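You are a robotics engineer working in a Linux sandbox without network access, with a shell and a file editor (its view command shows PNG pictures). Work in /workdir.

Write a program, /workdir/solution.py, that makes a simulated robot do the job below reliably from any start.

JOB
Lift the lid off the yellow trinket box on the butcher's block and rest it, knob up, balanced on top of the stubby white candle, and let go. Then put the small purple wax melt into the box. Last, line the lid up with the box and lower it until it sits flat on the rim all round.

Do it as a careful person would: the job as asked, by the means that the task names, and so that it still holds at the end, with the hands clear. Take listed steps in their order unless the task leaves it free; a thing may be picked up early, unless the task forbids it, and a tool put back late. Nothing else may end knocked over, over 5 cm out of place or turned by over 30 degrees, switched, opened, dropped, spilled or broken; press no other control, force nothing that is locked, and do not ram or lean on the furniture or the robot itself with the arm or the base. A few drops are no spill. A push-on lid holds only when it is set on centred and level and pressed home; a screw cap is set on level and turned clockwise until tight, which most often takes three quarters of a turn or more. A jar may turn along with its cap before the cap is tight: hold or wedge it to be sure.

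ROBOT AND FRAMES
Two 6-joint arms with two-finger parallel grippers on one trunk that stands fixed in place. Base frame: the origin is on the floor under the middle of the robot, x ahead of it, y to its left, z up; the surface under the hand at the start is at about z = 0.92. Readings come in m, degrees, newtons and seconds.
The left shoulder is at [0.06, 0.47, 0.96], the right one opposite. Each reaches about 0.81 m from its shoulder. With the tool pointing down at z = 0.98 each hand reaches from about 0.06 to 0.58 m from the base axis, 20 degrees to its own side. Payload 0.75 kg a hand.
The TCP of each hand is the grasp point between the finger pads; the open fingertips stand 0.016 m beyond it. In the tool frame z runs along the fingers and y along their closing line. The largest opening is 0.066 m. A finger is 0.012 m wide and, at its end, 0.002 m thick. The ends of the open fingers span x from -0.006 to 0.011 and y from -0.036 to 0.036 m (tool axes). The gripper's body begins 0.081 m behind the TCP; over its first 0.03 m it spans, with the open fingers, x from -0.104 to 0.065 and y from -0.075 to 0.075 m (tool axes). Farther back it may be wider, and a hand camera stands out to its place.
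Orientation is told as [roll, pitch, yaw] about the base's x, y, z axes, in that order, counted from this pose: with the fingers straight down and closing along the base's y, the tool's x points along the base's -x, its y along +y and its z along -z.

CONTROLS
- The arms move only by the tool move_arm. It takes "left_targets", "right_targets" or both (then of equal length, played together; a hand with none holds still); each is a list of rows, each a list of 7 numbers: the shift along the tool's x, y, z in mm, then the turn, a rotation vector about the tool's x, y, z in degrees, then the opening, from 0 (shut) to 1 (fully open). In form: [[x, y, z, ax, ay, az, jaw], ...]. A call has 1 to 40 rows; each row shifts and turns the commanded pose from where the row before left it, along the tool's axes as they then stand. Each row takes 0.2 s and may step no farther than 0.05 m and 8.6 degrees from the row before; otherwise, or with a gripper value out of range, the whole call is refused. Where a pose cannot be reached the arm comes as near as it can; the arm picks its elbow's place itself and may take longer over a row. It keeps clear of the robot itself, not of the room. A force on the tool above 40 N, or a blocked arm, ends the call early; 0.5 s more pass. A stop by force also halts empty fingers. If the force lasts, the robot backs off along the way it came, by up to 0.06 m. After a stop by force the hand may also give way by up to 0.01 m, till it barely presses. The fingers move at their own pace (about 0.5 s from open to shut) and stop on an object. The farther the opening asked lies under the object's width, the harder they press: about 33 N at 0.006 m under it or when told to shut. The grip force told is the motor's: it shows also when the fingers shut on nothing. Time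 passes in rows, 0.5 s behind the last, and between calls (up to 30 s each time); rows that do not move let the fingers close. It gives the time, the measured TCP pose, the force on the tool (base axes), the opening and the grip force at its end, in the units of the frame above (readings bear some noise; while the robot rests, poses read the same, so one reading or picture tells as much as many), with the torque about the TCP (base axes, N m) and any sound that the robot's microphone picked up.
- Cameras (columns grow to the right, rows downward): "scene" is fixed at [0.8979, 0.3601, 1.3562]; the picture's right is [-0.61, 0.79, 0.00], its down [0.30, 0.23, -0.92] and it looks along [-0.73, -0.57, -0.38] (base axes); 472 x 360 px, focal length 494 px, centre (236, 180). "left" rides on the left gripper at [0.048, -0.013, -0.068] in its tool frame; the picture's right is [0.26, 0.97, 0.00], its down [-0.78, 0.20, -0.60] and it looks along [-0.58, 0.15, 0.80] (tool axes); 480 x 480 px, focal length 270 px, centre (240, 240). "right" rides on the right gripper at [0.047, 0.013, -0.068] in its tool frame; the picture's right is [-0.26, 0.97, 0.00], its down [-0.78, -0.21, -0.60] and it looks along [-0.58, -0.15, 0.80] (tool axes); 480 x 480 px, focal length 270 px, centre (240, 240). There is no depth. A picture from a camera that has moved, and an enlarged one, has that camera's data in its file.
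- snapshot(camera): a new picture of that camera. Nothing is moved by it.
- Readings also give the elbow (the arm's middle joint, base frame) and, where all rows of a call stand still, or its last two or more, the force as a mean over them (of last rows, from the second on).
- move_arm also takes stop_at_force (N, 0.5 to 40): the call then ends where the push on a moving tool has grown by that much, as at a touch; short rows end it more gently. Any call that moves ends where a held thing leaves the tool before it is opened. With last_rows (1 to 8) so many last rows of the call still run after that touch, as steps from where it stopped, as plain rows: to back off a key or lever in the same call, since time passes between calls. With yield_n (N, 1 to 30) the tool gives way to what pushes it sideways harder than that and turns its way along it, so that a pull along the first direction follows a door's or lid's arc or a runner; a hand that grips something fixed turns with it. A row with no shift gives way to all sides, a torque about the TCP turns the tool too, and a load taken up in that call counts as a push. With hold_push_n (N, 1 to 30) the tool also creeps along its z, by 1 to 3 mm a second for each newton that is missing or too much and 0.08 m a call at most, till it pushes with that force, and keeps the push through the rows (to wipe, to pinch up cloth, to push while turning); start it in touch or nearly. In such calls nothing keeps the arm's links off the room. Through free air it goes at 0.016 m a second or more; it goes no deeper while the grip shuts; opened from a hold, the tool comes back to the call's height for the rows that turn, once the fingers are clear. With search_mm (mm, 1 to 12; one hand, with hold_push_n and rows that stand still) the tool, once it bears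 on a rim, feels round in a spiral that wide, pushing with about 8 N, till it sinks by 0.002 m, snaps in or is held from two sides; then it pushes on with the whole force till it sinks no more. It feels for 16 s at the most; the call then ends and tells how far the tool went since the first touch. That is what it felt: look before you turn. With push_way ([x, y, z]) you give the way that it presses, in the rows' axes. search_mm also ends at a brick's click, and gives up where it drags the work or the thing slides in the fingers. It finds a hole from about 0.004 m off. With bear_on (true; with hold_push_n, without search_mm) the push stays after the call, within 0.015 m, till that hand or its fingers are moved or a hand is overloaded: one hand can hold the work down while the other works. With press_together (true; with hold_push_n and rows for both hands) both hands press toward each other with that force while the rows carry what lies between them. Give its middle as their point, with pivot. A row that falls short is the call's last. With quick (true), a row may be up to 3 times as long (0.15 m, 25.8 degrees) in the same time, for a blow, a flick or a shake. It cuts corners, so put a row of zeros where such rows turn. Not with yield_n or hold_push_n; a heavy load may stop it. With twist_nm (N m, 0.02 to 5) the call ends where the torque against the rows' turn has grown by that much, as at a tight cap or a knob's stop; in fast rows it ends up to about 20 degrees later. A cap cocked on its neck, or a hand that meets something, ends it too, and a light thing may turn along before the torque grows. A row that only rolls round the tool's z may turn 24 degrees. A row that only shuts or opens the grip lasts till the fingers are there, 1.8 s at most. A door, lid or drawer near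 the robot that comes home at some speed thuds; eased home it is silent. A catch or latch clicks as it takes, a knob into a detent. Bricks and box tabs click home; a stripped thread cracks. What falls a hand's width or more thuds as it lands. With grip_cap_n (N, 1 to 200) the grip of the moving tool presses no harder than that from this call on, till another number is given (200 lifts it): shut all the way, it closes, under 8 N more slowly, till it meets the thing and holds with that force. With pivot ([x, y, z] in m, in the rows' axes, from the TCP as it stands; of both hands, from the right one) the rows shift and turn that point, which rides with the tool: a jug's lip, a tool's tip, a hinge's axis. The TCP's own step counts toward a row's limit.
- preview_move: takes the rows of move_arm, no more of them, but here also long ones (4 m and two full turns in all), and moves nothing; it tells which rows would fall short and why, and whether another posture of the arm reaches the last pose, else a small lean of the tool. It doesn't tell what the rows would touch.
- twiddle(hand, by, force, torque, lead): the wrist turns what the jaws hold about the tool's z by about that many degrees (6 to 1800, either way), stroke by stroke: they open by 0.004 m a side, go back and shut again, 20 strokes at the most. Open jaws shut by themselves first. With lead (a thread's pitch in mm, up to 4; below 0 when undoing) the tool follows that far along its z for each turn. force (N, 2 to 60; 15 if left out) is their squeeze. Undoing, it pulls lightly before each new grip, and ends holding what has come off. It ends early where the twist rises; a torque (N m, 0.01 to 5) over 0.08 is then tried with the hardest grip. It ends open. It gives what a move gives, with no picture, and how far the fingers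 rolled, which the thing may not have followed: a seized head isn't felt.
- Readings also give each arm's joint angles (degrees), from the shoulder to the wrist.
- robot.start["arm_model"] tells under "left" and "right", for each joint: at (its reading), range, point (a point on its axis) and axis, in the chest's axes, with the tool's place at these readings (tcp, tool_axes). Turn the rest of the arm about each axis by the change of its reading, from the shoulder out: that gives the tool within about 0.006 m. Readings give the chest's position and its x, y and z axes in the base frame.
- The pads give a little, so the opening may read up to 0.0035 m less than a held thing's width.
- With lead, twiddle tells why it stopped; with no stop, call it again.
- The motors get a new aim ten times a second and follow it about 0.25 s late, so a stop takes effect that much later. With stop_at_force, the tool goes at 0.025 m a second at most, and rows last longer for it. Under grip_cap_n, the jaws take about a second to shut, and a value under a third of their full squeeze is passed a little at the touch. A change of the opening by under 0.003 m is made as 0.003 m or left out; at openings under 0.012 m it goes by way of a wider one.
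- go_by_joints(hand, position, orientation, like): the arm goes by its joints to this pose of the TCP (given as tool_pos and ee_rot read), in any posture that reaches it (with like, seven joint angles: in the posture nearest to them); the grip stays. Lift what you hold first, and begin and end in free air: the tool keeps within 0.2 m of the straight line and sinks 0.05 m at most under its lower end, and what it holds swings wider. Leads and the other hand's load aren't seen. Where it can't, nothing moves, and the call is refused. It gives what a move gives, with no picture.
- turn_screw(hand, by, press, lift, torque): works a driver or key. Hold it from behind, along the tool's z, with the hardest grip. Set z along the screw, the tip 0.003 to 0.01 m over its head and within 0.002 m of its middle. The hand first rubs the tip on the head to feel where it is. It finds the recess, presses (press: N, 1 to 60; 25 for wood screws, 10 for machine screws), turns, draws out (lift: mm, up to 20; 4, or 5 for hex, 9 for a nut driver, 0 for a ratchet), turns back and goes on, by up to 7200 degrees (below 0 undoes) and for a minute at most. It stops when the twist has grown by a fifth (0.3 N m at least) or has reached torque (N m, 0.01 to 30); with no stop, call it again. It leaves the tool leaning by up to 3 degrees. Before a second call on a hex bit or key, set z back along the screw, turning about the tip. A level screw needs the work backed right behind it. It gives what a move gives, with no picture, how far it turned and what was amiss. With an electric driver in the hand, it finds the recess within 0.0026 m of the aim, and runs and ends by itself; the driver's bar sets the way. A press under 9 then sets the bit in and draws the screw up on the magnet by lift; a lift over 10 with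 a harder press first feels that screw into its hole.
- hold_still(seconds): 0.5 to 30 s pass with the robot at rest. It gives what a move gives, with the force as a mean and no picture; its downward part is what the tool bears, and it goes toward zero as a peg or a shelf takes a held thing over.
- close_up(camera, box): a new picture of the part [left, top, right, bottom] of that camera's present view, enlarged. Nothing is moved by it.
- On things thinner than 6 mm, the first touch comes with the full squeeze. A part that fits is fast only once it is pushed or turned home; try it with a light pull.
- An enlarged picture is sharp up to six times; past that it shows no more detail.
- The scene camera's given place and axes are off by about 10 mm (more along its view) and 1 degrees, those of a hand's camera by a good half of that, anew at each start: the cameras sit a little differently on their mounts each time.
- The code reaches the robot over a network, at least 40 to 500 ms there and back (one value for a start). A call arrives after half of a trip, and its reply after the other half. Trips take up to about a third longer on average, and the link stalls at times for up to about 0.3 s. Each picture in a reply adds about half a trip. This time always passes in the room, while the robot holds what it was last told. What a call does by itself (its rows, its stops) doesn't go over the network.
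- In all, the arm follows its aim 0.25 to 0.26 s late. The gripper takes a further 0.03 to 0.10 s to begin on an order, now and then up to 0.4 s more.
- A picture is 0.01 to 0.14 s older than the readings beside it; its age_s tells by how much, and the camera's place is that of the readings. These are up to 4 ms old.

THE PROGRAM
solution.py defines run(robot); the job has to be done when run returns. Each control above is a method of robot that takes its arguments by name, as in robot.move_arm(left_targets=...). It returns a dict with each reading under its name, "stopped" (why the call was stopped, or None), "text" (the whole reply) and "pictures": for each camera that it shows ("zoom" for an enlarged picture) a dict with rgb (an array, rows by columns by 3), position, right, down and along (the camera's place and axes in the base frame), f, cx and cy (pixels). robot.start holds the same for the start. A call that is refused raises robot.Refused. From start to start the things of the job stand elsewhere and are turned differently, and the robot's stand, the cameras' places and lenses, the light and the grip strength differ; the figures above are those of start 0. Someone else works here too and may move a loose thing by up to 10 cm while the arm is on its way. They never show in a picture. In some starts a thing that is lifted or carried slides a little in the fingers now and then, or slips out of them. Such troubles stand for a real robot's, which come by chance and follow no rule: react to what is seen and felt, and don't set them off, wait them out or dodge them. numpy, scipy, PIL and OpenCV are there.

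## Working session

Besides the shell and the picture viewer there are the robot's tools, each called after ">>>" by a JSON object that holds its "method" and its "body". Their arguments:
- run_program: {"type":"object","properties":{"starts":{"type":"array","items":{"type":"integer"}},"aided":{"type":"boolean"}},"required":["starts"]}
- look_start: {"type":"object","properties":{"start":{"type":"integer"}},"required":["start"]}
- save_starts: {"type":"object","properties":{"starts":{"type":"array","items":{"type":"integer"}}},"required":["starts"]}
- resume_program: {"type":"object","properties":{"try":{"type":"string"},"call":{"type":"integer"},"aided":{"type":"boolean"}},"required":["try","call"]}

Start 0 reads:
time_s: 0.0
left_tool_pos: [0.2818, 0.0722, 1.1454]
left_ee_rot: [0.7, 0.4, 0.0]
left_contact_force: [3.1, -5.6, 5.4]
left_ft_torque: [0.14, 0.04, 0.0]
left_gripper_width: 0.066
left_grip_force: 0.0
left_joint angles: [60.9, 29.9, 0.0, 29.1, 0.0, 121.8, 60.8]
left_elbow: [0.1582, 0.2941, 1.1899]
right_tool_pos: [0.3018, -0.1862, 1.1471]
right_ee_rot: [-0.4, 0.2, 0.0]
right_contact_force: [0.5, -0.2, -0.9]
right_ft_torque: [0.01, 0.0, 0.06]
right_gripper_width: 0.066
right_grip_force: 0.0
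right_joint angles: [49.6, 5.9, 0.0, 65.7, -0.1, 108.9, 49.6]
right_elbow: [0.1178, -0.401, 1.2522]
chest position: [-0.0, -0.0001, 0.9603]
chest axes: [[1.0, 0.0, 0.0], [0.0, 1.0, 0.0], [0.0, 0.0, 1.0]]
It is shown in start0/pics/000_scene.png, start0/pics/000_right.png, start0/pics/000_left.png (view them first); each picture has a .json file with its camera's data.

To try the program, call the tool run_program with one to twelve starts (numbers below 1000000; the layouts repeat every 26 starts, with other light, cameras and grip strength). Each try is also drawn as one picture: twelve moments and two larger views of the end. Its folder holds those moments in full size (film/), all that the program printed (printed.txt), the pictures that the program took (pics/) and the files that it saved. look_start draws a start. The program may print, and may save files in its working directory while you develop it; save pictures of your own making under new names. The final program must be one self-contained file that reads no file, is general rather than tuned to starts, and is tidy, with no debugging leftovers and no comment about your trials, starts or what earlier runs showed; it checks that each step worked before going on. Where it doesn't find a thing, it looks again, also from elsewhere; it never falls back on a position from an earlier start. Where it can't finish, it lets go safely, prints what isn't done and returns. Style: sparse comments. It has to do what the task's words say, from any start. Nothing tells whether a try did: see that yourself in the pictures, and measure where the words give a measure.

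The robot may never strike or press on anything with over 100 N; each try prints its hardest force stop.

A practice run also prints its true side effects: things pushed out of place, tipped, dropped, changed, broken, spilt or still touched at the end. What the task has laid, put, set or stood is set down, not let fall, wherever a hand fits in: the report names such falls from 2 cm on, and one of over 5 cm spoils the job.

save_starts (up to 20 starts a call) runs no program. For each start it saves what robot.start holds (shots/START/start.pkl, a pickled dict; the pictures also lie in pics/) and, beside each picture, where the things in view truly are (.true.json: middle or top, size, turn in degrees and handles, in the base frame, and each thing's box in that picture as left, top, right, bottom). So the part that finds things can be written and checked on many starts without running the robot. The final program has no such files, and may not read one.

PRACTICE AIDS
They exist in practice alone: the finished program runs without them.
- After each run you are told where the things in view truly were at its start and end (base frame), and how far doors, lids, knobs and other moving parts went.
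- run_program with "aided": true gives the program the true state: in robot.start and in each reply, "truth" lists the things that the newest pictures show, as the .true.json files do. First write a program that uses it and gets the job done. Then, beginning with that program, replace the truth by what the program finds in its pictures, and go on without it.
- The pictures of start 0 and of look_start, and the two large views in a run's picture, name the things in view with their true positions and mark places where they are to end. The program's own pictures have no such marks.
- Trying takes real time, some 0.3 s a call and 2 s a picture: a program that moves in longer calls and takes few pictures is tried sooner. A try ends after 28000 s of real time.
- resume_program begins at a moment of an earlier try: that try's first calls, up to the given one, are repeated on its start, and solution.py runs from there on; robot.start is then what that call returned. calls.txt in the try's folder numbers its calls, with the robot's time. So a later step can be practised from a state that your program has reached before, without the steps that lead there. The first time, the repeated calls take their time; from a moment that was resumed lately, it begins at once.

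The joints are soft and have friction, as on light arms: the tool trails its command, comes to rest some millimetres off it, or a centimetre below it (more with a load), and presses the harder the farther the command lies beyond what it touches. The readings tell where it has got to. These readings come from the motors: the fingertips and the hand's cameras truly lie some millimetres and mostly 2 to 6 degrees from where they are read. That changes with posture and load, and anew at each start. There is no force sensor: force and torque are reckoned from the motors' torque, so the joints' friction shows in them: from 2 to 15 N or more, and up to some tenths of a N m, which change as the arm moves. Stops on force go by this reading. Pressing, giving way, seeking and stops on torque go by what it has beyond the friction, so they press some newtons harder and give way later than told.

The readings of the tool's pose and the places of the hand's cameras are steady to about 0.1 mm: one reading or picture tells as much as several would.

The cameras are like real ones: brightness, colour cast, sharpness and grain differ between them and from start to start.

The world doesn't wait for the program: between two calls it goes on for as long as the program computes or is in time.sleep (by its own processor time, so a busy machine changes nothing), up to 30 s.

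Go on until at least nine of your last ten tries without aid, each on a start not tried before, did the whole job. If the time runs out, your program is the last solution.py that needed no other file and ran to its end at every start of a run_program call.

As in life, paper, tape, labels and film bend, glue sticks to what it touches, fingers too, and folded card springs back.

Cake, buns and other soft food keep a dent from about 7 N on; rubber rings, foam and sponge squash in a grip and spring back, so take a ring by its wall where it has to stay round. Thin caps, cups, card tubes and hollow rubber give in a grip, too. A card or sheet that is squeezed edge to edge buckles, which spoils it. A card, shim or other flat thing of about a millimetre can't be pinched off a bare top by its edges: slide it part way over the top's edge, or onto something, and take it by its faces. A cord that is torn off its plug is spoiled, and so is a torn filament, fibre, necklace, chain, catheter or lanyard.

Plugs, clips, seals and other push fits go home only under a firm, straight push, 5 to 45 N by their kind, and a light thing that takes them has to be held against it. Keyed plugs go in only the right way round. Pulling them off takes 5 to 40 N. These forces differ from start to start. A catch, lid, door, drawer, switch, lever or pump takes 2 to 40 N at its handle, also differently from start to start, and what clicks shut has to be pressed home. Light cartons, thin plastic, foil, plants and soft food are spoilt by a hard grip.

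```bash
cd /workdir; ls -laR . | head -50; cat start0/pics/*.json; nproc; free -g; python3 --version
```

```text
.:
total 16
drwxr-xr-x  4 agent agent 4096 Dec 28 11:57 .
drwxr-xr-x 22 root  root  4096 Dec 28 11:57 ..
drwxr-xr-x  2 agent agent 4096 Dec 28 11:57 pics
drwxr-xr-x  3 agent agent 4096 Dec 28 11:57 start0

./pics:
total 8
drwxr-xr-x 2 agent agent 4096 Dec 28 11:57 .
drwxr-xr-x 4 agent agent 4096 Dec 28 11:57 ..

./start0:
total 12
drwxr-xr-x 3 agent agent 4096 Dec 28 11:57 .
drwxr-xr-x 4 agent agent 4096 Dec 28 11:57 ..
drwxr-xr-x 2 agent agent 4096 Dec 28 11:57 pics

./start0/pics:
total 956
drwxr-xr-x 2 agent agent   4096 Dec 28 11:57 .
drwxr-xr-x 3 agent agent   4096 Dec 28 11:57 ..
-rw-r--r-- 1 agent agent    198 Jan  1  1970 000_left.json
-rw-r--r-- 1 agent agent 341103 Jan  1  1970 000_left.png
-rw-r--r-- 1 agent agent    199 Jan  1  1970 000_right.json
-rw-r--r-- 1 agent agent 336968 Jan  1  1970 000_right.png
-rw-r--r-- 1 agent agent    194 Jan  1  1970 000_scene.json
-rw-r--r-- 1 agent agent 270687 Jan  1  1970 000_scene.png
{"position": [0.2353, 0.0588, 1.2135], "right": [-0.2554, 0.9667, 0.0134], "down": [0.7796, 0.1977, 0.5942], "along": [0.5718, 0.1623, -0.8042], "f": 269.8, "cx": 240.0, "cy": 240.0, "age_s": 0.118}{"position": [0.2542, -0.1727, 1.2148], "right": [0.2561, 0.9666, -0.0086], "down": [0.7782, -0.2008, 0.595], "along": [0.5735, -0.159, -0.8036], "f": 269.8, "cx": 240.0, "cy": 240.0, "age_s": 0.127}{"position": [0.8979, 0.3601, 1.3562], "right": [-0.6144, 0.789, 0.0], "down": [0.3, 0.2336, -0.9249], "along": [-0.7297, -0.5682, -0.3803], "f": 494.5, "cx": 236.0, "cy": 180.0, "age_s": 0.131}2
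               total        used        free      shared  buff/cache   available
Mem:               3           0           3           0           0           3
Swap:              0           0           0
Python 3.13.15
```

View /workdir/start0/pics/000_scene.png

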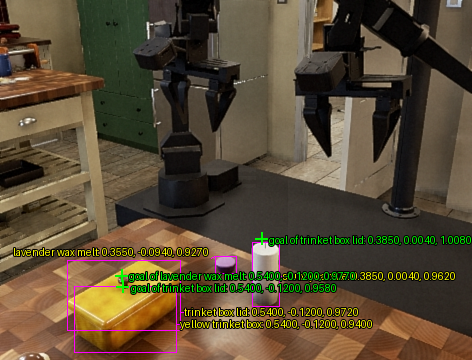

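View /workdir/start0/pics/000_right.png

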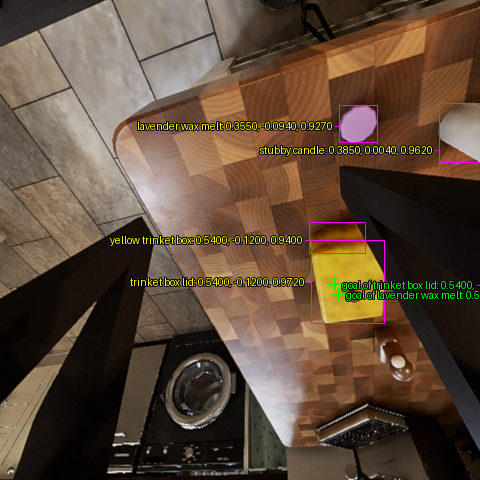

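View /workdir/start0/pics/000_left.png

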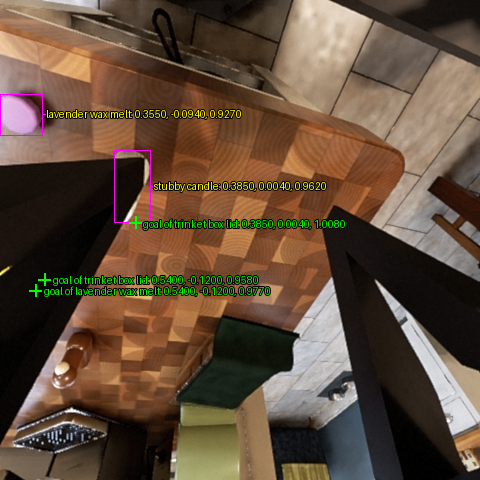

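>>> {"method": "save_starts", "body": {"starts": [0,1,2,3,4,5,6,7,8,9,10,11,12,13,14,15,16,17,18,19]}}

```text
shots/0: start.pkl, pics/000_scene.true.json, pics/000_right.true.json, pics/000_left.true.json
shots/1: start.pkl, pics/000_scene.true.json, pics/000_right.true.json, pics/000_left.true.json
shots/2: start.pkl, pics/000_scene.true.json, pics/000_right.true.json, pics/000_left.true.json
shots/3: start.pkl, pics/000_scene.true.json, pics/000_right.true.json, pics/000_left.true.json
shots/4: start.pkl, pics/000_scene.true.json, pics/000_right.true.json, pics/000_left.true.json
shots/5: start.pkl, pics/000_scene.true.json, pics/000_right.true.json, pics/000_left.true.json
shots/6: start.pkl, pics/000_scene.true.json, pics/000_right.true.json, pics/000_left.true.json
shots/7: start.pkl, pics/000_scene.true.json, pics/000_right.true.json, pics/000_left.true.json
shots/8: start.pkl, pics/000_scene.true.json, pics/000_right.true.json, pics/000_left.true.json
shots/9: start.pkl, pics/000_scene.true.json, pics/000_right.true.json, pics/000_left.true.json
shots/10: start.pkl, pics/000_scene.true.json, pics/000_right.true.json, pics/000_left.true.json
shots/11: start.pkl, pics/000_scene.true.json, pics/000_right.true.json, pics/000_left.true.json
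shots/12: start.pkl, pics/000_scene.true.json, pics/000_right.true.json, pics/000_left.true.json
shots/13: start.pkl, pics/000_scene.true.json, pics/000_right.true.json, pics/000_left.true.json
shots/14: start.pkl, pics/000_scene.true.json, pics/000_right.true.json, pics/000_left.true.json
shots/15: start.pkl, pics/000_scene.true.json, pics/000_right.true.json, pics/000_left.true.json
shots/16: start.pkl, pics/000_scene.true.json, pics/000_right.true.json, pics/000_left.true.json
shots/17: start.pkl, pics/000_scene.true.json, pics/000_right.true.json, pics/000_left.true.json
shots/18: start.pkl, pics/000_scene.true.json, pics/000_right.true.json, pics/000_left.true.json
shots/19: start.pkl, pics/000_scene.true.json, pics/000_right.true.json, pics/000_left.true.json
```

```bash
cd /workdir; cat shots/0/pics/000_scene.true.json; echo; cat shots/0/pics/000_right.true.json; echo; python3 -c "
import pickle,pprint
d=pickle.load(open('shots/0/start.pkl','rb'))
for k,v in d.items():
    if k=='pictures':
        for c,p in v.items():
            print(c,{a:(b if a!='rgb' else b.shape) for a,b in p.items()})
    else: print(k,':',end=' '); pprint.pprint(v,width=200)
"; pip list 2>/dev/null
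```

```text
{"time_s": 0.0, "things": [{"name": "trinket box lid", "centre": [0.54, -0.12, 0.972], "size": [0.136, 0.081, 0.035], "yaw": 0.0, "tilt": 0, "foot_top_z": [0.955, 0.99], "handles": [[0.54, -0.12, 0.987]], "box": [67, 260, 180, 330]}, {"name": "stubby candle", "centre": [0.385, 0.004, 0.962], "size": [0.038, 0.038, 0.085], "yaw": 115.0, "tilt": 0, "foot_top_z": [0.92, 1.005], "box": [252, 242, 279, 306]}, {"name": "lavender wax melt", "centre": [0.355, -0.094, 0.927], "size": [0.035, 0.035, 0.014], "yaw": 100.0, "tilt": 0, "foot_top_z": [0.92, 0.934], "box": [215, 256, 236, 273]}, {"name": "yellow trinket box", "centre": [0.54, -0.12, 0.94], "size": [0.13, 0.075, 0.04], "yaw": 0.0, "tilt": 0, "foot_top_z": [0.92, 0.96], "box": [74, 286, 176, 352]}]}
{"time_s": 0.0, "things": [{"name": "trinket box lid", "centre": [0.54, -0.12, 0.972], "size": [0.136, 0.081, 0.035], "yaw": 0.0, "tilt": 0, "foot_top_z": [0.955, 0.99], "handles": [[0.54, -0.12, 0.987]], "box": [311, 240, 384, 323]}, {"name": "stubby candle", "centre": [0.385, 0.004, 0.962], "size": [0.038, 0.038, 0.085], "yaw": 115.0, "tilt": 0, "foot_top_z": [0.92, 1.005], "box": [439, 103, 480, 162]}, {"name": "lavender wax melt", "centre": [0.355, -0.094, 0.927], "size": [0.035, 0.035, 0.014], "yaw": 100.0, "tilt": 0, "foot_top_z": [0.92, 0.934], "box": [339, 105, 377, 142]}, {"name": "yellow trinket box", "centre": [0.54, -0.12, 0.94], "size": [0.13, 0.075, 0.04], "yaw": 0.0, "tilt": 0, "foot_top_z": [0.92, 0.96], "box": [309, 222, 365, 253]}]}
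stopped : None
text : ('time_s: 0.0\n'
 'left_tool_pos: [0.2818, 0.0722, 1.1454]\n'
 'left_ee_rot: [0.7, 0.4, 0.0]\n'
 'left_contact_force: [3.1, -5.6, 5.4]\n'
 'left_ft_torque: [0.14, 0.04, 0.0]\n'
 'left_gripper_width: 0.066\n'
 'left_grip_force: 0.0\n'
 'left_joint angles: [60.9, 29.9, 0.0, 29.1, 0.0, 121.8, 60.8]\n'
 'left_elbow: [0.1582, 0.2941, 1.1899]\n'
 'right_tool_pos: [0.3018, -0.1862, 1.1471]\n'
 'right_ee_rot: [-0.4, 0.2, 0.0]\n'
 'right_contact_force: [0.5, -0.2, -0.9]\n'
 'right_ft_torque: [0.01, 0.0, 0.06]\n'
 'right_gripper_width: 0.066\n'
 'right_grip_force: 0.0\n'
 'right_joint angles: [49.6, 5.9, 0.0, 65.7, -0.1, 108.9, 49.6]\n'
 'right_elbow: [0.1178, -0.401, 1.2522]\n'
 'chest position: [-0.0, -0.0001, 0.9603]\n'
 'chest axes: [[1.0, 0.0, 0.0], [0.0, 1.0, 0.0], [0.0, 0.0, 1.0]]')
time_s : 0.0
left_tool_pos : [0.2818, 0.0722, 1.1454]
left_ee_rot : [0.7, 0.4, 0.0]
left_contact_force : [3.1, -5.6, 5.4]
left_ft_torque : [0.14, 0.04, 0.0]
left_gripper_width : 0.066
left_grip_force : 0.0
left_joint angles : [60.9, 29.9, 0.0, 29.1, 0.0, 121.8, 60.8]
left_elbow : [0.1582, 0.2941, 1.1899]
right_tool_pos : [0.3018, -0.1862, 1.1471]
right_ee_rot : [-0.4, 0.2, 0.0]
right_contact_force : [0.5, -0.2, -0.9]
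right_ft_torque : [0.01, 0.0, 0.06]
right_gripper_width : 0.066
right_grip_force : 0.0
right_joint angles : [49.6, 5.9, 0.0, 65.7, -0.1, 108.9, 49.6]
right_elbow : [0.1178, -0.401, 1.2522]
chest position : [-0.0, -0.0001, 0.9603]
chest axes : [[1.0, 0.0, 0.0], [0.0, 1.0, 0.0], [0.0, 0.0, 1.0]]
scene {'position': array([0.8979, 0.3601, 1.3562]), 'right': array([-0.6144,  0.789 ,  0.    ]), 'down': array([ 0.3   ,  0.2336, -0.9249]), 'along': array([-0.7297, -0.5682, -0.3803]), 'f': 494.5, 'cx': 236.0, 'cy': 180.0, 'age_s': 0.131, 'rgb': (360, 472, 3)}
right {'position': array([ 0.2542, -0.1727,  1.2148]), 'right': array([ 0.2561,  0.9666, -0.0086]), 'down': array([ 0.7782, -0.2008,  0.595 ]), 'along': array([ 0.5735, -0.159 , -0.8036]), 'f': 269.8, 'cx': 240.0, 'cy': 240.0, 'age_s': 0.127, 'rgb': (480, 480, 3)}
left {'position': array([0.2353, 0.0588, 1.2135]), 'right': array([-0.2554,  0.9667,  0.0134]), 'down': array([0.7796, 0.1977, 0.5942]), 'along': array([ 0.5718,  0.1623, -0.8042]), 'f': 269.8, 'cx': 240.0, 'cy': 240.0, 'age_s': 0.118, 'rgb': (480, 480, 3)}
arm_model : {'left': {'at': [60.87, 29.88, 0.0, 29.12, 0.03, 121.82, 60.8],
          'axis': [[0.0, 0.0, -1.0], [0.8735, 0.4868, 0.0], [0.0, 0.0, 0.0], [0.8735, 0.4868, 0.0], [-0.4173, 0.7487, -0.5152], [0.8736, 0.4866, -0.0005], [0.0073, -0.0121, 0.9999]],
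          'point': [[0.06, 0.47, -0.0481], [0.06, 0.47, 0.0], [0.06, 0.47, 0.0], [0.1579, 0.2944, 0.2305], [0.2413, 0.1446, 0.3335], [0.2831, 0.0698, 0.385], [0.2823, 0.071, 0.2803]],
          'range': [[-175.0, 175.0], [-104.0, 70.0], [0.0, 0.0], [2.0, 178.0], [-175.0, 175.0], [-105.0, 126.0], [-175.0, 175.0]],
          'slides': [False, False, False, False, False, False, False],
          'tcp': [0.2817, 0.0722, 0.1853],
          'tool_axes': [[-1.0, 0.0007, 0.0065], [0.0008, 0.9999, 0.0121], [-0.0065, 0.0121, -0.9999]]},
 'right': {'at': [49.64, 5.87, 0.0, 65.73, -0.08, 108.91, 49.59],
           'axis': [[0.0, 0.0, 1.0], [-0.762, 0.6476, 0.0], [0.0, 0.0, 0.0], [-0.762, 0.6476, 0.0], [0.6145, 0.7231, 0.3155], [-0.7617, 0.6479, -0.0014], [-0.0049, -0.0078, -1.0]],
           'point': [[0.06, -0.47, -0.048], [0.06, -0.47, 0.0], [0.06, -0.47, 0.0], [0.1182, -0.4015, 0.2923], [0.2412, -0.2569, 0.3554], [0.3026, -0.1845, 0.387], [0.3021, -0.1854, 0.2822]],
           'range': [[-175.0, 175.0], [-104.0, 70.0], [0.0, 0.0], [2.0, 178.0], [-175.0, 175.0], [-105.0, 126.0], [-175.0, 175.0]],
           'slides': [False, False, False, False, False, False, False],
           'tcp': [0.3017, -0.1861, 0.1872],
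           'tool_axes': [[-1.0, 0.0004, 0.0041], [0.0004, 1.0, -0.0078], [-0.0041, -0.0078, -1.0]]}}
```

>>> {"method": "save_starts", "body": {"starts": [20,21,22,23,24,25,26,27,28,29,30,31,32,33,34,35,36,37,38,39]}}

```text
shots/20: start.pkl, pics/000_scene.true.json, pics/000_right.true.json, pics/000_left.true.json
shots/21: start.pkl, pics/000_scene.true.json, pics/000_right.true.json, pics/000_left.true.json
shots/22: start.pkl, pics/000_scene.true.json, pics/000_right.true.json, pics/000_left.true.json
shots/23: start.pkl, pics/000_scene.true.json, pics/000_right.true.json, pics/000_left.true.json
shots/24: start.pkl, pics/000_scene.true.json, pics/000_right.true.json, pics/000_left.true.json
shots/25: start.pkl, pics/000_scene.true.json, pics/000_right.true.json, pics/000_left.true.json
shots/26: start.pkl, pics/000_scene.true.json, pics/000_right.true.json, pics/000_left.true.json
shots/27: start.pkl, pics/000_scene.true.json, pics/000_right.true.json, pics/000_left.true.json
shots/28: start.pkl, pics/000_scene.true.json, pics/000_right.true.json, pics/000_left.true.json
shots/29: start.pkl, pics/000_scene.true.json, pics/000_right.true.json, pics/000_left.true.json
shots/30: start.pkl, pics/000_scene.true.json, pics/000_right.true.json, pics/000_left.true.json
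shots/31: start.pkl, pics/000_scene.true.json, pics/000_right.true.json, pics/000_left.true.json
shots/32: start.pkl, pics/000_scene.true.json, pics/000_right.true.json, pics/000_left.true.json
shots/33: start.pkl, pics/000_scene.true.json, pics/000_right.true.json, pics/000_left.true.json
shots/34: start.pkl, pics/000_scene.true.json, pics/000_right.true.json, pics/000_left.true.json
shots/35: start.pkl, pics/000_scene.true.json, pics/000_right.true.json, pics/000_left.true.json
shots/36: start.pkl, pics/000_scene.true.json, pics/000_right.true.json, pics/000_left.true.json
shots/37: start.pkl, pics/000_scene.true.json, pics/000_right.true.json, pics/000_left.true.json
shots/38: start.pkl, pics/000_scene.true.json, pics/000_right.true.json, pics/000_left.true.json
shots/39: start.pkl, pics/000_scene.true.json, pics/000_right.true.json, pics/000_left.true.json
```

```bash
cd /workdir; cat > tab.py <<'E'
import json,pickle,numpy as np
for s in range(40):
    T={}
    for c in ('scene','right','left'):
        for t in json.load(open(f'shots/{s}/pics/000_{c}.true.json'))['things']:
            T.setdefault(t['name'],t).setdefault('cams',[]).append(c[0])
    d=pickle.load(open(f'shots/{s}/start.pkl','rb'))
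    print(s, d['left_tool_pos'],d['right_tool_pos'],d['pictures']['scene']['position'],d['pictures']['scene']['f'],d['pictures']['right']['f'])
    for n,t in sorted(T.items()):
        print('    ',n,t['centre'],t['size'],t['yaw'],t['foot_top_z'],t.get('handles',''),''.join(t['cams']))
E
python3 tab.py; python3 -c "
import numpy,scipy,cv2,PIL;print(numpy.__version__,scipy.__version__,cv2.__version__,PIL.__version__)"; python3 -c "import matplotlib" ; python3 -c "import mujoco"; python3 -c "import torch"; python3 -c "import sklearn"
```

```text
0 [0.2818, 0.0722, 1.1454] [0.3018, -0.1862, 1.1471] [0.8979 0.3601 1.3562] 494.5 269.8
     lavender wax melt [0.355, -0.094, 0.927] [0.035, 0.035, 0.014] 100.0 [0.92, 0.934]  srl
     stubby candle [0.385, 0.004, 0.962] [0.038, 0.038, 0.085] 115.0 [0.92, 1.005]  srl
     trinket box lid [0.54, -0.12, 0.972] [0.136, 0.081, 0.035] 0.0 [0.955, 0.99] [[0.54, -0.12, 0.987]] srl
     yellow trinket box [0.54, -0.12, 0.94] [0.13, 0.075, 0.04] 0.0 [0.92, 0.96]  srl
1 [0.2666, 0.1161, 1.1462] [0.2583, -0.1307, 1.1469] [ 0.7286 -0.9802  1.4467] 494.5 269.8
     lavender wax melt [0.352, -0.189, 0.927] [0.035, 0.035, 0.014] 159.0 [0.92, 0.934]  srl
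     stubby candle [0.53, 0.193, 0.962] [0.038, 0.038, 0.085] -141.0 [0.92, 1.005]  srl
     trinket box lid [0.49, -0.07, 0.972] [0.136, 0.081, 0.035] 0.0 [0.955, 0.99] [[0.49, -0.07, 0.987]] srl
     yellow trinket box [0.49, -0.07, 0.94] [0.13, 0.075, 0.04] 0.0 [0.92, 0.96]  srl
2 [0.305, 0.1805, 1.1464] [0.3006, -0.4699, 1.1576] [ 0.691  -0.8535  1.4181] 494.5 269.8
     dog figurine [0.684, 0.09, 0.966] [0.086, 0.035, 0.092] 0.0 [0.92, 1.012]  srl
     flapjack [0.674, 0.334, 0.937] [0.048, 0.047, 0.026] -15.0 [0.924, 0.95]  srl
     lavender wax melt [0.368, 0.019, 0.927] [0.035, 0.035, 0.014] 64.0 [0.92, 0.934]  srl
     stubby candle [0.584, 0.136, 0.962] [0.038, 0.038, 0.085] -115.0 [0.92, 1.005]  srl
     trinket box lid [0.49, 0.03, 0.972] [0.136, 0.081, 0.035] 0.0 [0.955, 0.99] [[0.49, 0.03, 0.987]] srl
     yellow trinket box [0.49, 0.03, 0.94] [0.13, 0.075, 0.04] 0.0 [0.92, 0.96]  srl
3 [0.2833, 0.0638, 1.1449] [0.3098, -0.1727, 1.1465] [0.7024 0.5666 1.2692] 494.5 269.8
     lavender wax melt [0.323, -0.099, 0.927] [0.035, 0.035, 0.014] 28.0 [0.92, 0.934]  srl
     stubby candle [0.442, -0.006, 0.962] [0.038, 0.038, 0.085] -165.0 [0.92, 1.005]  srl
     trinket box lid [0.54, -0.12, 0.972] [0.136, 0.081, 0.035] 0.0 [0.955, 0.99] [[0.54, -0.12, 0.987]] srl
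     yellow trinket box [0.54, -0.12, 0.94] [0.13, 0.075, 0.04] 0.0 [0.92, 0.96]  srl
4 [0.3006, 0.188, 1.1466] [0.3007, -0.47, 1.1581] [ 1.0112 -0.6609  1.2617] 414.2 269.8
     lavender wax melt [0.349, -0.011, 0.927] [0.035, 0.035, 0.014] 6.0 [0.92, 0.934]  srl
     stubby candle [0.527, 0.328, 0.962] [0.038, 0.038, 0.085] -25.0 [0.92, 1.005]  srl
     trinket box lid [0.54, 0.08, 0.972] [0.136, 0.081, 0.035] 0.0 [0.955, 0.99] [[0.54, 0.08, 0.987]] srl
     yellow trinket box [0.54, 0.08, 0.94] [0.13, 0.075, 0.04] 0.0 [0.92, 0.96]  srl
5 [0.3066, 0.1785, 1.1467] [0.3005, -0.4705, 1.1587] [ 1.1528 -0.9695  1.4845] 494.5 269.8
     lavender wax melt [0.352, -0.047, 0.927] [0.035, 0.035, 0.014] 72.0 [0.92, 0.934]  srl
     stubby candle [0.578, 0.224, 0.962] [0.038, 0.038, 0.085] 97.0 [0.92, 1.005]  srl
     trinket box lid [0.54, 0.13, 0.972] [0.136, 0.081, 0.035] 0.0 [0.955, 0.99] [[0.54, 0.13, 0.987]] srl
     yellow trinket box [0.54, 0.13, 0.94] [0.13, 0.075, 0.04] 0.0 [0.92, 0.96]  srl
6 [0.2744, 0.2244, 1.1471] [0.3005, -0.4694, 1.1581] [ 0.9187 -0.7755  1.3599] 446.4 269.8
     lavender wax melt [0.421, 0.041, 0.927] [0.035, 0.035, 0.014] 73.0 [0.92, 0.934]  srl
     stubby candle [0.611, 0.251, 0.962] [0.038, 0.038, 0.085] -118.0 [0.92, 1.005]  srl
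     trinket box lid [0.54, 0.08, 0.972] [0.136, 0.081, 0.035] 0.0 [0.955, 0.99] [[0.54, 0.08, 0.987]] srl
     yellow trinket box [0.54, 0.08, 0.94] [0.13, 0.075, 0.04] 0.0 [0.92, 0.96]  srl
7 [0.3083, 0.1744, 1.1467] [0.3005, -0.4701, 1.1585] [ 0.9573 -0.6568  1.2702] 448.4 269.8
     dog figurine [0.684, 0.09, 0.966] [0.086, 0.035, 0.092] 0.0 [0.92, 1.012]  srl
     lavender wax melt [0.359, -0.137, 0.927] [0.035, 0.035, 0.014] -115.0 [0.92, 0.934]  srl
     stubby candle [0.475, 0.232, 0.962] [0.038, 0.038, 0.085] -46.0 [0.92, 1.005]  srl
     trinket box lid [0.49, 0.03, 0.972] [0.136, 0.081, 0.035] 0.0 [0.955, 0.99] [[0.49, 0.03, 0.987]] srl
     yellow trinket box [0.49, 0.03, 0.94] [0.13, 0.075, 0.04] 0.0 [0.92, 0.96]  srl
8 [0.2575, 0.1343, 1.1471] [0.2686, -0.1103, 1.1461] [0.7597 0.6607 1.2407] 494.5 269.8
     lavender wax melt [0.481, -0.147, 0.927] [0.035, 0.035, 0.014] 81.0 [0.92, 0.934]  srl
     stubby candle [0.497, 0.243, 0.962] [0.038, 0.038, 0.085] 56.0 [0.92, 1.005]  srl
     trinket box lid [0.49, 0.03, 0.972] [0.136, 0.081, 0.035] 0.0 [0.955, 0.99] [[0.49, 0.03, 0.987]] srl
     yellow trinket box [0.49, 0.03, 0.94] [0.13, 0.075, 0.04] 0.0 [0.92, 0.96]  srl
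9 [0.3076, 0.1767, 1.1468] [0.3004, -0.4702, 1.1581] [ 1.3545 -0.7261  1.5533] 494.5 269.8
     lavender wax melt [0.36, -0.059, 0.927] [0.035, 0.035, 0.014] 78.0 [0.92, 0.934]  srl
     stubby candle [0.597, 0.277, 0.962] [0.038, 0.038, 0.085] -108.0 [0.92, 1.005]  srl
     trinket box lid [0.54, 0.08, 0.972] [0.136, 0.081, 0.035] 0.0 [0.955, 0.99] [[0.54, 0.08, 0.987]] srl
     yellow trinket box [0.54, 0.08, 0.94] [0.13, 0.075, 0.04] 0.0 [0.92, 0.96]  srl
10 [0.278, 0.0855, 1.1457] [0.3061, -0.1785, 1.1469] [0.1952 1.0627 1.4631] 494.5 269.8
     lavender wax melt [0.347, -0.205, 0.927] [0.035, 0.035, 0.014] -38.0 [0.92, 0.934]  srl
     stubby candle [0.528, 0.208, 0.962] [0.038, 0.038, 0.085] -126.0 [0.92, 1.005]  srl
     trinket box lid [0.49, -0.07, 0.972] [0.136, 0.081, 0.035] 0.0 [0.955, 0.99] [[0.49, -0.07, 0.987]] srl
     yellow trinket box [0.49, -0.07, 0.94] [0.13, 0.075, 0.04] 0.0 [0.92, 0.96]  srl
11 [0.2633, 0.1213, 1.1469] [0.3004, -0.4704, 1.1579] [ 1.0486 -0.5617  1.3222] 431.3 269.8
     lavender wax melt [0.496, -0.093, 0.927] [0.035, 0.035, 0.014] -64.0 [0.92, 0.934]  srl
     stubby candle [0.457, 0.284, 0.962] [0.038, 0.038, 0.085] -1.0 [0.92, 1.005]  srl
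     trinket box lid [0.49, 0.03, 0.972] [0.136, 0.081, 0.035] 0.0 [0.955, 0.99] [[0.49, 0.03, 0.987]] srl
     yellow trinket box [0.49, 0.03, 0.94] [0.13, 0.075, 0.04] 0.0 [0.92, 0.96]  srl
12 [0.3127, 0.278, 1.1478] [0.2825, -0.0669, 1.1456] [0.2091 0.8263 1.4186] 466.1 269.8
     dog figurine [0.684, 0.19, 0.966] [0.086, 0.035, 0.092] 0.0 [0.92, 1.012]  srl
     flapjack [0.674, 0.434, 0.937] [0.048, 0.047, 0.026] -15.0 [0.924, 0.95]  srl
     lavender wax melt [0.278, -0.044, 0.927] [0.035, 0.035, 0.014] 22.0 [0.92, 0.934]  srl
     stubby candle [0.601, 0.269, 0.962] [0.038, 0.038, 0.085] 106.0 [0.92, 1.005]  srl
     trinket box lid [0.49, 0.13, 0.972] [0.136, 0.081, 0.035] 0.0 [0.955, 0.99] [[0.49, 0.13, 0.987]] srl
     yellow trinket box [0.49, 0.13, 0.94] [0.13, 0.075, 0.04] 0.0 [0.92, 0.96]  srl
13 [0.2669, 0.1147, 1.1463] [0.2804, -0.0762, 1.1458] [ 0.712  -0.5709  1.326 ] 494.5 269.8
     lavender wax melt [0.419, -0.081, 0.927] [0.035, 0.035, 0.014] -62.0 [0.92, 0.934]  srl
     stubby candle [0.594, 0.161, 0.962] [0.038, 0.038, 0.085] -41.0 [0.92, 1.005]  srl
     trinket box lid [0.49, 0.03, 0.972] [0.136, 0.081, 0.035] 0.0 [0.955, 0.99] [[0.49, 0.03, 0.987]] srl
     yellow trinket box [0.49, 0.03, 0.94] [0.13, 0.075, 0.04] 0.0 [0.92, 0.96]  srl
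14 [0.3058, 0.2859, 1.1474] [0.3006, -0.4695, 1.1582] [ 0.8244 -0.7468  1.3963] 460.8 269.8
     lavender wax melt [0.355, -0.038, 0.927] [0.035, 0.035, 0.014] 26.0 [0.92, 0.934]  srl
     stubby candle [0.449, 0.364, 0.962] [0.038, 0.038, 0.085] 13.0 [0.92, 1.005]  srl
     trinket box lid [0.54, 0.13, 0.972] [0.136, 0.081, 0.035] 0.0 [0.955, 0.99] [[0.54, 0.13, 0.987]] srl
     yellow trinket box [0.54, 0.13, 0.94] [0.13, 0.075, 0.04] 0.0 [0.92, 0.96]  srl
15 [0.2567, 0.1353, 1.1467] [0.2729, -0.0991, 1.1459] [ 0.1833 -0.5389  1.3487] 473.9 269.8
     lavender wax melt [0.478, -0.081, 0.927] [0.035, 0.035, 0.014] 106.0 [0.92, 0.934]  srl
     stubby candle [0.479, 0.264, 0.962] [0.038, 0.038, 0.085] 98.0 [0.92, 1.005]  srl
     trinket box lid [0.49, 0.03, 0.972] [0.136, 0.081, 0.035] 0.0 [0.955, 0.99] [[0.49, 0.03, 0.987]] srl
     yellow trinket box [0.49, 0.03, 0.94] [0.13, 0.075, 0.04] 0.0 [0.92, 0.96]  srl
16 [0.2953, 0.1971, 1.1475] [0.3004, -0.4702, 1.1581] [ 0.9861 -0.9645  1.5486] 494.5 269.8
     dog figurine [0.684, 0.14, 0.966] [0.086, 0.035, 0.092] 0.0 [0.92, 1.012]  srl
     lavender wax melt [0.343, 0.022, 0.927] [0.035, 0.035, 0.014] 54.0 [0.92, 0.934]  srl
     stubby candle [0.387, 0.191, 0.962] [0.038, 0.038, 0.085] -79.0 [0.92, 1.005]  srl
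     trinket box lid [0.49, 0.08, 0.972] [0.136, 0.081, 0.035] 0.0 [0.955, 0.99] [[0.49, 0.08, 0.987]] srl
     yellow trinket box [0.49, 0.08, 0.94] [0.13, 0.075, 0.04] 0.0 [0.92, 0.96]  srl
17 [0.2752, 0.0921, 1.1466] [0.26, -0.1285, 1.1466] [ 0.7775 -0.5669  1.3779] 494.5 269.8
     dog figurine [0.684, 0.09, 0.966] [0.086, 0.035, 0.092] 0.0 [0.92, 1.012]  srl
     lavender wax melt [0.346, -0.131, 0.927] [0.035, 0.035, 0.014] -101.0 [0.92, 0.934]  srl
     stubby candle [0.592, 0.109, 0.962] [0.038, 0.038, 0.085] 180.0 [0.92, 1.005]  srl
     trinket box lid [0.49, 0.03, 0.972] [0.136, 0.081, 0.035] 0.0 [0.955, 0.99] [[0.49, 0.03, 0.987]] srl
     yellow trinket box [0.49, 0.03, 0.94] [0.13, 0.075, 0.04] 0.0 [0.92, 0.96]  srl
18 [0.2905, 0.2028, 1.1472] [0.3007, -0.4703, 1.1578] [-0.2915  0.4396  1.2824] 494.5 269.8
     dog figurine [0.684, 0.14, 0.966] [0.086, 0.035, 0.092] 0.0 [0.92, 1.012]  srl
     lavender wax melt [0.316, 0.018, 0.927] [0.035, 0.035, 0.014] -142.0 [0.92, 0.934]  srl
     stubby candle [0.492, 0.197, 0.962] [0.038, 0.038, 0.085] 78.0 [0.92, 1.005]  srl
     trinket box lid [0.49, 0.08, 0.972] [0.136, 0.081, 0.035] 0.0 [0.955, 0.99] [[0.49, 0.08, 0.987]] srl
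     yellow trinket box [0.49, 0.08, 0.94] [0.13, 0.075, 0.04] 0.0 [0.92, 0.96]  srl
19 [0.305, 0.2866, 1.1476] [0.3009, -0.4699, 1.1585] [ 0.979  -0.6657  1.3213] 414.3 269.8
     flapjack [0.674, 0.384, 0.937] [0.048, 0.047, 0.026] -15.0 [0.924, 0.95]  srl
     lavender wax melt [0.311, 0.118, 0.927] [0.035, 0.035, 0.014] -114.0 [0.92, 0.934]  srl
     stubby candle [0.576, 0.229, 0.962] [0.038, 0.038, 0.085] 32.0 [0.92, 1.005]  srl
     trinket box lid [0.49, 0.08, 0.972] [0.136, 0.081, 0.035] 0.0 [0.955, 0.99] [[0.49, 0.08, 0.987]] srl
     yellow trinket box [0.49, 0.08, 0.94] [0.13, 0.075, 0.04] 0.0 [0.92, 0.96]  srl
20 [0.3033, 0.1827, 1.147] [0.3005, -0.4703, 1.1585] [ 0.8068 -0.7538  1.3842] 473.4 269.8
     lavender wax melt [0.415, -0.103, 0.927] [0.035, 0.035, 0.014] 9.0 [0.92, 0.934]  srl
     stubby candle [0.435, 0.207, 0.962] [0.038, 0.038, 0.085] -35.0 [0.92, 1.005]  srl
     trinket box lid [0.54, 0.08, 0.972] [0.136, 0.081, 0.035] 0.0 [0.955, 0.99] [[0.54, 0.08, 0.987]] srl
     yellow trinket box [0.54, 0.08, 0.94] [0.13, 0.075, 0.04] 0.0 [0.92, 0.96]  srl
21 [0.2762, 0.2228, 1.1474] [0.3009, -0.4702, 1.1586] [ 0.9697 -0.6951  1.2884] 435.0 269.8
     dog figurine [0.684, 0.19, 0.966] [0.086, 0.035, 0.092] 0.0 [0.92, 1.012]  srl
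     lavender wax melt [0.44, 0.012, 0.927] [0.035, 0.035, 0.014] 162.0 [0.92, 0.934]  srl
     stubby candle [0.523, 0.319, 0.962] [0.038, 0.038, 0.085] -84.0 [0.92, 1.005]  srl
     trinket box lid [0.49, 0.13, 0.972] [0.136, 0.081, 0.035] 0.0 [0.955, 0.99] [[0.49, 0.13, 0.987]] srl
     yellow trinket box [0.49, 0.13, 0.94] [0.13, 0.075, 0.04] 0.0 [0.92, 0.96]  srl
22 [0.2678, 0.1124, 1.1466] [0.2653, -0.118, 1.1464] [0.6064 0.5972 1.371 ] 494.5 269.8
     lavender wax melt [0.343, -0.08, 0.927] [0.035, 0.035, 0.014] 130.0 [0.92, 0.934]  srl
     stubby candle [0.434, 0.092, 0.962] [0.038, 0.038, 0.085] 112.0 [0.92, 1.005]  srl
     trinket box lid [0.49, -0.07, 0.972] [0.136, 0.081, 0.035] 0.0 [0.955, 0.99] [[0.49, -0.07, 0.987]] srl
     yellow trinket box [0.49, -0.07, 0.94] [0.13, 0.075, 0.04] 0.0 [0.92, 0.96]  srl
23 [0.2765, 0.0896, 1.1459] [0.2577, -0.1336, 1.1466] [ 0.5904 -0.5972  1.3998] 427.7 269.8
     lavender wax melt [0.511, -0.148, 0.927] [0.035, 0.035, 0.014] 169.0 [0.92, 0.934]  srl
     stubby candle [0.432, 0.207, 0.962] [0.038, 0.038, 0.085] -97.0 [0.92, 1.005]  srl
     trinket box lid [0.49, -0.07, 0.972] [0.136, 0.081, 0.035] 0.0 [0.955, 0.99] [[0.49, -0.07, 0.987]] srl
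     yellow trinket box [0.49, -0.07, 0.94] [0.13, 0.075, 0.04] 0.0 [0.92, 0.96]  srl
24 [0.2792, 0.0796, 1.1461] [0.2245, -0.6833, 1.139] [ 0.477  -1.1293  1.2869] 494.5 269.8
     lavender wax melt [0.338, -0.128, 0.927] [0.035, 0.035, 0.014] -140.0 [0.92, 0.934]  srl
     stubby candle [0.475, 0.056, 0.962] [0.038, 0.038, 0.085] -37.0 [0.92, 1.005]  srl
     trinket box lid [0.54, -0.12, 0.972] [0.136, 0.081, 0.035] 0.0 [0.955, 0.99] [[0.54, -0.12, 0.987]] srl
     yellow trinket box [0.54, -0.12, 0.94] [0.13, 0.075, 0.04] 0.0 [0.92, 0.96]  srl
25 [0.254, 0.1408, 1.1753] [0.3006, -0.4699, 1.1584] [0.3982 0.6622 1.2453] 494.5 269.8
     lavender wax melt [0.369, 0.023, 0.927] [0.035, 0.035, 0.014] 54.0 [0.92, 0.934]  srl
     stubby candle [0.427, 0.149, 0.962] [0.038, 0.038, 0.085] 108.0 [0.92, 1.005]  srl
     trinket box lid [0.54, 0.08, 0.972] [0.136, 0.081, 0.035] 0.0 [0.955, 0.99] [[0.54, 0.08, 0.987]] srl
     yellow trinket box [0.54, 0.08, 0.94] [0.13, 0.075, 0.04] 0.0 [0.92, 0.96]  srl
26 [0.2782, 0.0842, 1.1457] [0.289, -0.2052, 1.1471] [0.7926 0.466  1.3542] 494.5 269.8
     lavender wax melt [0.355, -0.094, 0.927] [0.035, 0.035, 0.014] 100.0 [0.92, 0.934]  srl
     stubby candle [0.385, 0.004, 0.962] [0.038, 0.038, 0.085] 115.0 [0.92, 1.005]  srl
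     trinket box lid [0.54, -0.12, 0.972] [0.136, 0.081, 0.035] 0.0 [0.955, 0.99] [[0.54, -0.12, 0.987]] srl
     yellow trinket box [0.54, -0.12, 0.94] [0.13, 0.075, 0.04] 0.0 [0.92, 0.96]  srl
27 [0.2798, 0.0785, 1.1456] [0.2433, -0.6671, 1.1389] [ 0.8254 -0.974   1.3994] 443.1 269.8
     lavender wax melt [0.352, -0.189, 0.927] [0.035, 0.035, 0.014] 159.0 [0.92, 0.934]  srl
     stubby candle [0.53, 0.193, 0.962] [0.038, 0.038, 0.085] -141.0 [0.92, 1.005]  srl
     trinket box lid [0.49, -0.07, 0.972] [0.136, 0.081, 0.035] 0.0 [0.955, 0.99] [[0.49, -0.07, 0.987]] srl
     yellow trinket box [0.49, -0.07, 0.94] [0.13, 0.075, 0.04] 0.0 [0.92, 0.96]  srl
28 [0.3041, 0.1815, 1.1466] [0.2689, -0.1083, 1.1453] [ 0.6232 -0.6067  1.3295] 494.5 269.8
     dog figurine [0.684, 0.09, 0.966] [0.086, 0.035, 0.092] 0.0 [0.92, 1.012]  srl
     flapjack [0.674, 0.334, 0.937] [0.048, 0.047, 0.026] -15.0 [0.924, 0.95]  srl
     lavender wax melt [0.368, 0.019, 0.927] [0.035, 0.035, 0.014] 64.0 [0.92, 0.934]  srl
     stubby candle [0.584, 0.136, 0.962] [0.038, 0.038, 0.085] -115.0 [0.92, 1.005]  srl
     trinket box lid [0.49, 0.03, 0.972] [0.136, 0.081, 0.035] 0.0 [0.955, 0.99] [[0.49, 0.03, 0.987]] srl
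     yellow trinket box [0.49, 0.03, 0.94] [0.13, 0.075, 0.04] 0.0 [0.92, 0.96]  srl
29 [0.3002, 0.4701, 1.1581] [0.295, -0.1966, 1.147] [1.0517 1.0065 1.3981] 494.5 269.8
     lavender wax melt [0.323, -0.099, 0.927] [0.035, 0.035, 0.014] 28.0 [0.92, 0.934]  srl
     stubby candle [0.442, -0.006, 0.962] [0.038, 0.038, 0.085] -165.0 [0.92, 1.005]  srl
     trinket box lid [0.54, -0.12, 0.972] [0.136, 0.081, 0.035] 0.0 [0.955, 0.99] [[0.54, -0.12, 0.987]] srl
     yellow trinket box [0.54, -0.12, 0.94] [0.13, 0.075, 0.04] 0.0 [0.92, 0.96]  srl
30 [0.2733, 0.2256, 1.1468] [0.3005, -0.4697, 1.1582] [ 1.0776 -0.4893  1.4394] 386.5 269.8
     lavender wax melt [0.349, -0.011, 0.927] [0.035, 0.035, 0.014] 6.0 [0.92, 0.934]  srl
     stubby candle [0.527, 0.328, 0.962] [0.038, 0.038, 0.085] -25.0 [0.92, 1.005]  srl
     trinket box lid [0.54, 0.08, 0.972] [0.136, 0.081, 0.035] 0.0 [0.955, 0.99] [[0.54, 0.08, 0.987]] srl
     yellow trinket box [0.54, 0.08, 0.94] [0.13, 0.075, 0.04] 0.0 [0.92, 0.96]  srl
31 [0.2837, 0.2123, 1.1473] [0.3005, -0.4704, 1.1583] [ 0.6689 -0.8973  1.3492] 494.5 269.8
     lavender wax melt [0.352, -0.047, 0.927] [0.035, 0.035, 0.014] 72.0 [0.92, 0.934]  srl
     stubby candle [0.578, 0.224, 0.962] [0.038, 0.038, 0.085] 97.0 [0.92, 1.005]  srl
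     trinket box lid [0.54, 0.13, 0.972] [0.136, 0.081, 0.035] 0.0 [0.955, 0.99] [[0.54, 0.13, 0.987]] srl
     yellow trinket box [0.54, 0.13, 0.94] [0.13, 0.075, 0.04] 0.0 [0.92, 0.96]  srl
32 [0.2718, 0.2278, 1.1472] [0.3004, -0.4694, 1.1581] [ 0.9522 -0.7144  1.4355] 430.6 269.8
     lavender wax melt [0.421, 0.041, 0.927] [0.035, 0.035, 0.014] 73.0 [0.92, 0.934]  srl
     stubby candle [0.611, 0.251, 0.962] [0.038, 0.038, 0.085] -118.0 [0.92, 1.005]  srl
     trinket box lid [0.54, 0.08, 0.972] [0.136, 0.081, 0.035] 0.0 [0.955, 0.99] [[0.54, 0.08, 0.987]] srl
     yellow trinket box [0.54, 0.08, 0.94] [0.13, 0.075, 0.04] 0.0 [0.92, 0.96]  srl
33 [0.2987, 0.1909, 1.1469] [0.2766, -0.0888, 1.1463] [0.8555 0.5571 1.2837] 494.5 269.8
     dog figurine [0.684, 0.09, 0.966] [0.086, 0.035, 0.092] 0.0 [0.92, 1.012]  srl
     lavender wax melt [0.359, -0.137, 0.927] [0.035, 0.035, 0.014] -115.0 [0.92, 0.934]  srl
     stubby candle [0.475, 0.232, 0.962] [0.038, 0.038, 0.085] -46.0 [0.92, 1.005]  srl
     trinket box lid [0.49, 0.03, 0.972] [0.136, 0.081, 0.035] 0.0 [0.955, 0.99] [[0.49, 0.03, 0.987]] srl
     yellow trinket box [0.49, 0.03, 0.94] [0.13, 0.075, 0.04] 0.0 [0.92, 0.96]  srl
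34 [0.2628, 0.1237, 1.1466] [0.2807, -0.0747, 1.1454] [ 0.2673 -0.621   1.3401] 453.7 269.8
     lavender wax melt [0.481, -0.147, 0.927] [0.035, 0.035, 0.014] 81.0 [0.92, 0.934]  srl
     stubby candle [0.497, 0.243, 0.962] [0.038, 0.038, 0.085] 56.0 [0.92, 1.005]  srl
     trinket box lid [0.49, 0.03, 0.972] [0.136, 0.081, 0.035] 0.0 [0.955, 0.99] [[0.49, 0.03, 0.987]] srl
     yellow trinket box [0.49, 0.03, 0.94] [0.13, 0.075, 0.04] 0.0 [0.92, 0.96]  srl
35 [0.2958, 0.1961, 1.1469] [0.3005, -0.4701, 1.1582] [ 0.8204 -0.7797  1.4786] 472.7 269.8
     lavender wax melt [0.36, -0.059, 0.927] [0.035, 0.035, 0.014] 78.0 [0.92, 0.934]  srl
     stubby candle [0.597, 0.277, 0.962] [0.038, 0.038, 0.085] -108.0 [0.92, 1.005]  srl
     trinket box lid [0.54, 0.08, 0.972] [0.136, 0.081, 0.035] 0.0 [0.955, 0.99] [[0.54, 0.08, 0.987]] srl
     yellow trinket box [0.54, 0.08, 0.94] [0.13, 0.075, 0.04] 0.0 [0.92, 0.96]  srl
36 [0.2788, 0.0835, 1.1457] [0.2998, -0.1888, 1.1465] [ 0.8996 -0.4917  1.2824] 493.7 269.8
     lavender wax melt [0.347, -0.205, 0.927] [0.035, 0.035, 0.014] -38.0 [0.92, 0.934]  srl
     stubby candle [0.528, 0.208, 0.962] [0.038, 0.038, 0.085] -126.0 [0.92, 1.005]  srl
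     trinket box lid [0.49, -0.07, 0.972] [0.136, 0.081, 0.035] 0.0 [0.955, 0.99] [[0.49, -0.07, 0.987]] srl
     yellow trinket box [0.49, -0.07, 0.94] [0.13, 0.075, 0.04] 0.0 [0.92, 0.96]  srl
37 [0.3055, 0.1792, 1.147] [0.2832, -0.0655, 1.1455] [ 0.6831 -0.5544  1.2241] 439.7 269.8
     dog figurine [0.684, 0.09, 0.966] [0.086, 0.035, 0.092] 0.0 [0.92, 1.012]  srl
     lavender wax melt [0.496, -0.093, 0.927] [0.035, 0.035, 0.014] -64.0 [0.92, 0.934]  srl
     stubby candle [0.457, 0.284, 0.962] [0.038, 0.038, 0.085] -1.0 [0.92, 1.005]  srl
     trinket box lid [0.49, 0.03, 0.972] [0.136, 0.081, 0.035] 0.0 [0.955, 0.99] [[0.49, 0.03, 0.987]] srl
     yellow trinket box [0.49, 0.03, 0.94] [0.13, 0.075, 0.04] 0.0 [0.92, 0.96]  srl
38 [0.2799, 0.2167, 1.1477] [0.3005, -0.4699, 1.1586] [ 1.1764 -0.4015  1.3255] 377.5 269.8
     dog figurine [0.684, 0.19, 0.966] [0.086, 0.035, 0.092] 0.0 [0.92, 1.012]  srl
     lavender wax melt [0.278, -0.044, 0.927] [0.035, 0.035, 0.014] 22.0 [0.92, 0.934]  srl
     stubby candle [0.601, 0.269, 0.962] [0.038, 0.038, 0.085] 106.0 [0.92, 1.005]  srl
     trinket box lid [0.49, 0.13, 0.972] [0.136, 0.081, 0.035] 0.0 [0.955, 0.99] [[0.49, 0.13, 0.987]] srl
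     yellow trinket box [0.49, 0.13, 0.94] [0.13, 0.075, 0.04] 0.0 [0.92, 0.96]  srl
39 [0.3097, 0.1728, 1.1467] [0.2789, -0.0809, 1.1459] [ 0.277  -0.614   1.3897] 494.5 269.8
     dog figurine [0.684, 0.09, 0.966] [0.086, 0.035, 0.092] 0.0 [0.92, 1.012]  srl
     lavender wax melt [0.419, -0.081, 0.927] [0.035, 0.035, 0.014] -62.0 [0.92, 0.934]  srl
     stubby candle [0.594, 0.161, 0.962] [0.038, 0.038, 0.085] -41.0 [0.92, 1.005]  srl
     trinket box lid [0.49, 0.03, 0.972] [0.136, 0.081, 0.035] 0.0 [0.955, 0.99] [[0.49, 0.03, 0.987]] srl
     yellow trinket box [0.49, 0.03, 0.94] [0.13, 0.075, 0.04] 0.0 [0.92, 0.96]  srl
2.3.5 1.16.1 4.12.0 12.3.0Traceback (most recent call last):
  File "<string>", line 1, in <module>
    import matplotlib
ModuleNotFoundError: No module named 'matplotlib'
Traceback (most recent call last):
  File "<string>", line 1, in <module>
    import torch
ModuleNotFoundError: No module named 'torch'
Traceback (most recent call last):
  File "<string>", line 1, in <module>
    import sklearn
ModuleNotFoundError: No module named 'sklearn'
```

```bash
cd /workdir; cat > mont.py <<'E'
import pickle,numpy as np,cv2,sys
def mont(ims,cols):
    h,w=ims[0].shape[:2]
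    while len(ims)%cols: ims.append(np.zeros_like(ims[0]))
    return np.vstack([np.hstack(ims[i:i+cols]) for i in range(0,len(ims),cols)])
if __name__=='__main__':
  for cam in ('scene','right','left'):
    for k,rng in enumerate((range(0,12),range(12,24),range(24,36))):
        ims=[]
        for s in rng:
            im=pickle.load(open(f'shots/{s}/start.pkl','rb'))['pictures'][cam]['rgb'].copy()
            cv2.putText(im,str(s),(5,20),0,0.7,(0,255,0),2)
            ims.append(im[:,:,::-1])
        cv2.imwrite(f'm_{cam}{k}.png',mont(ims,4))
E
python3 mont.py
```

```text
(no output)
```

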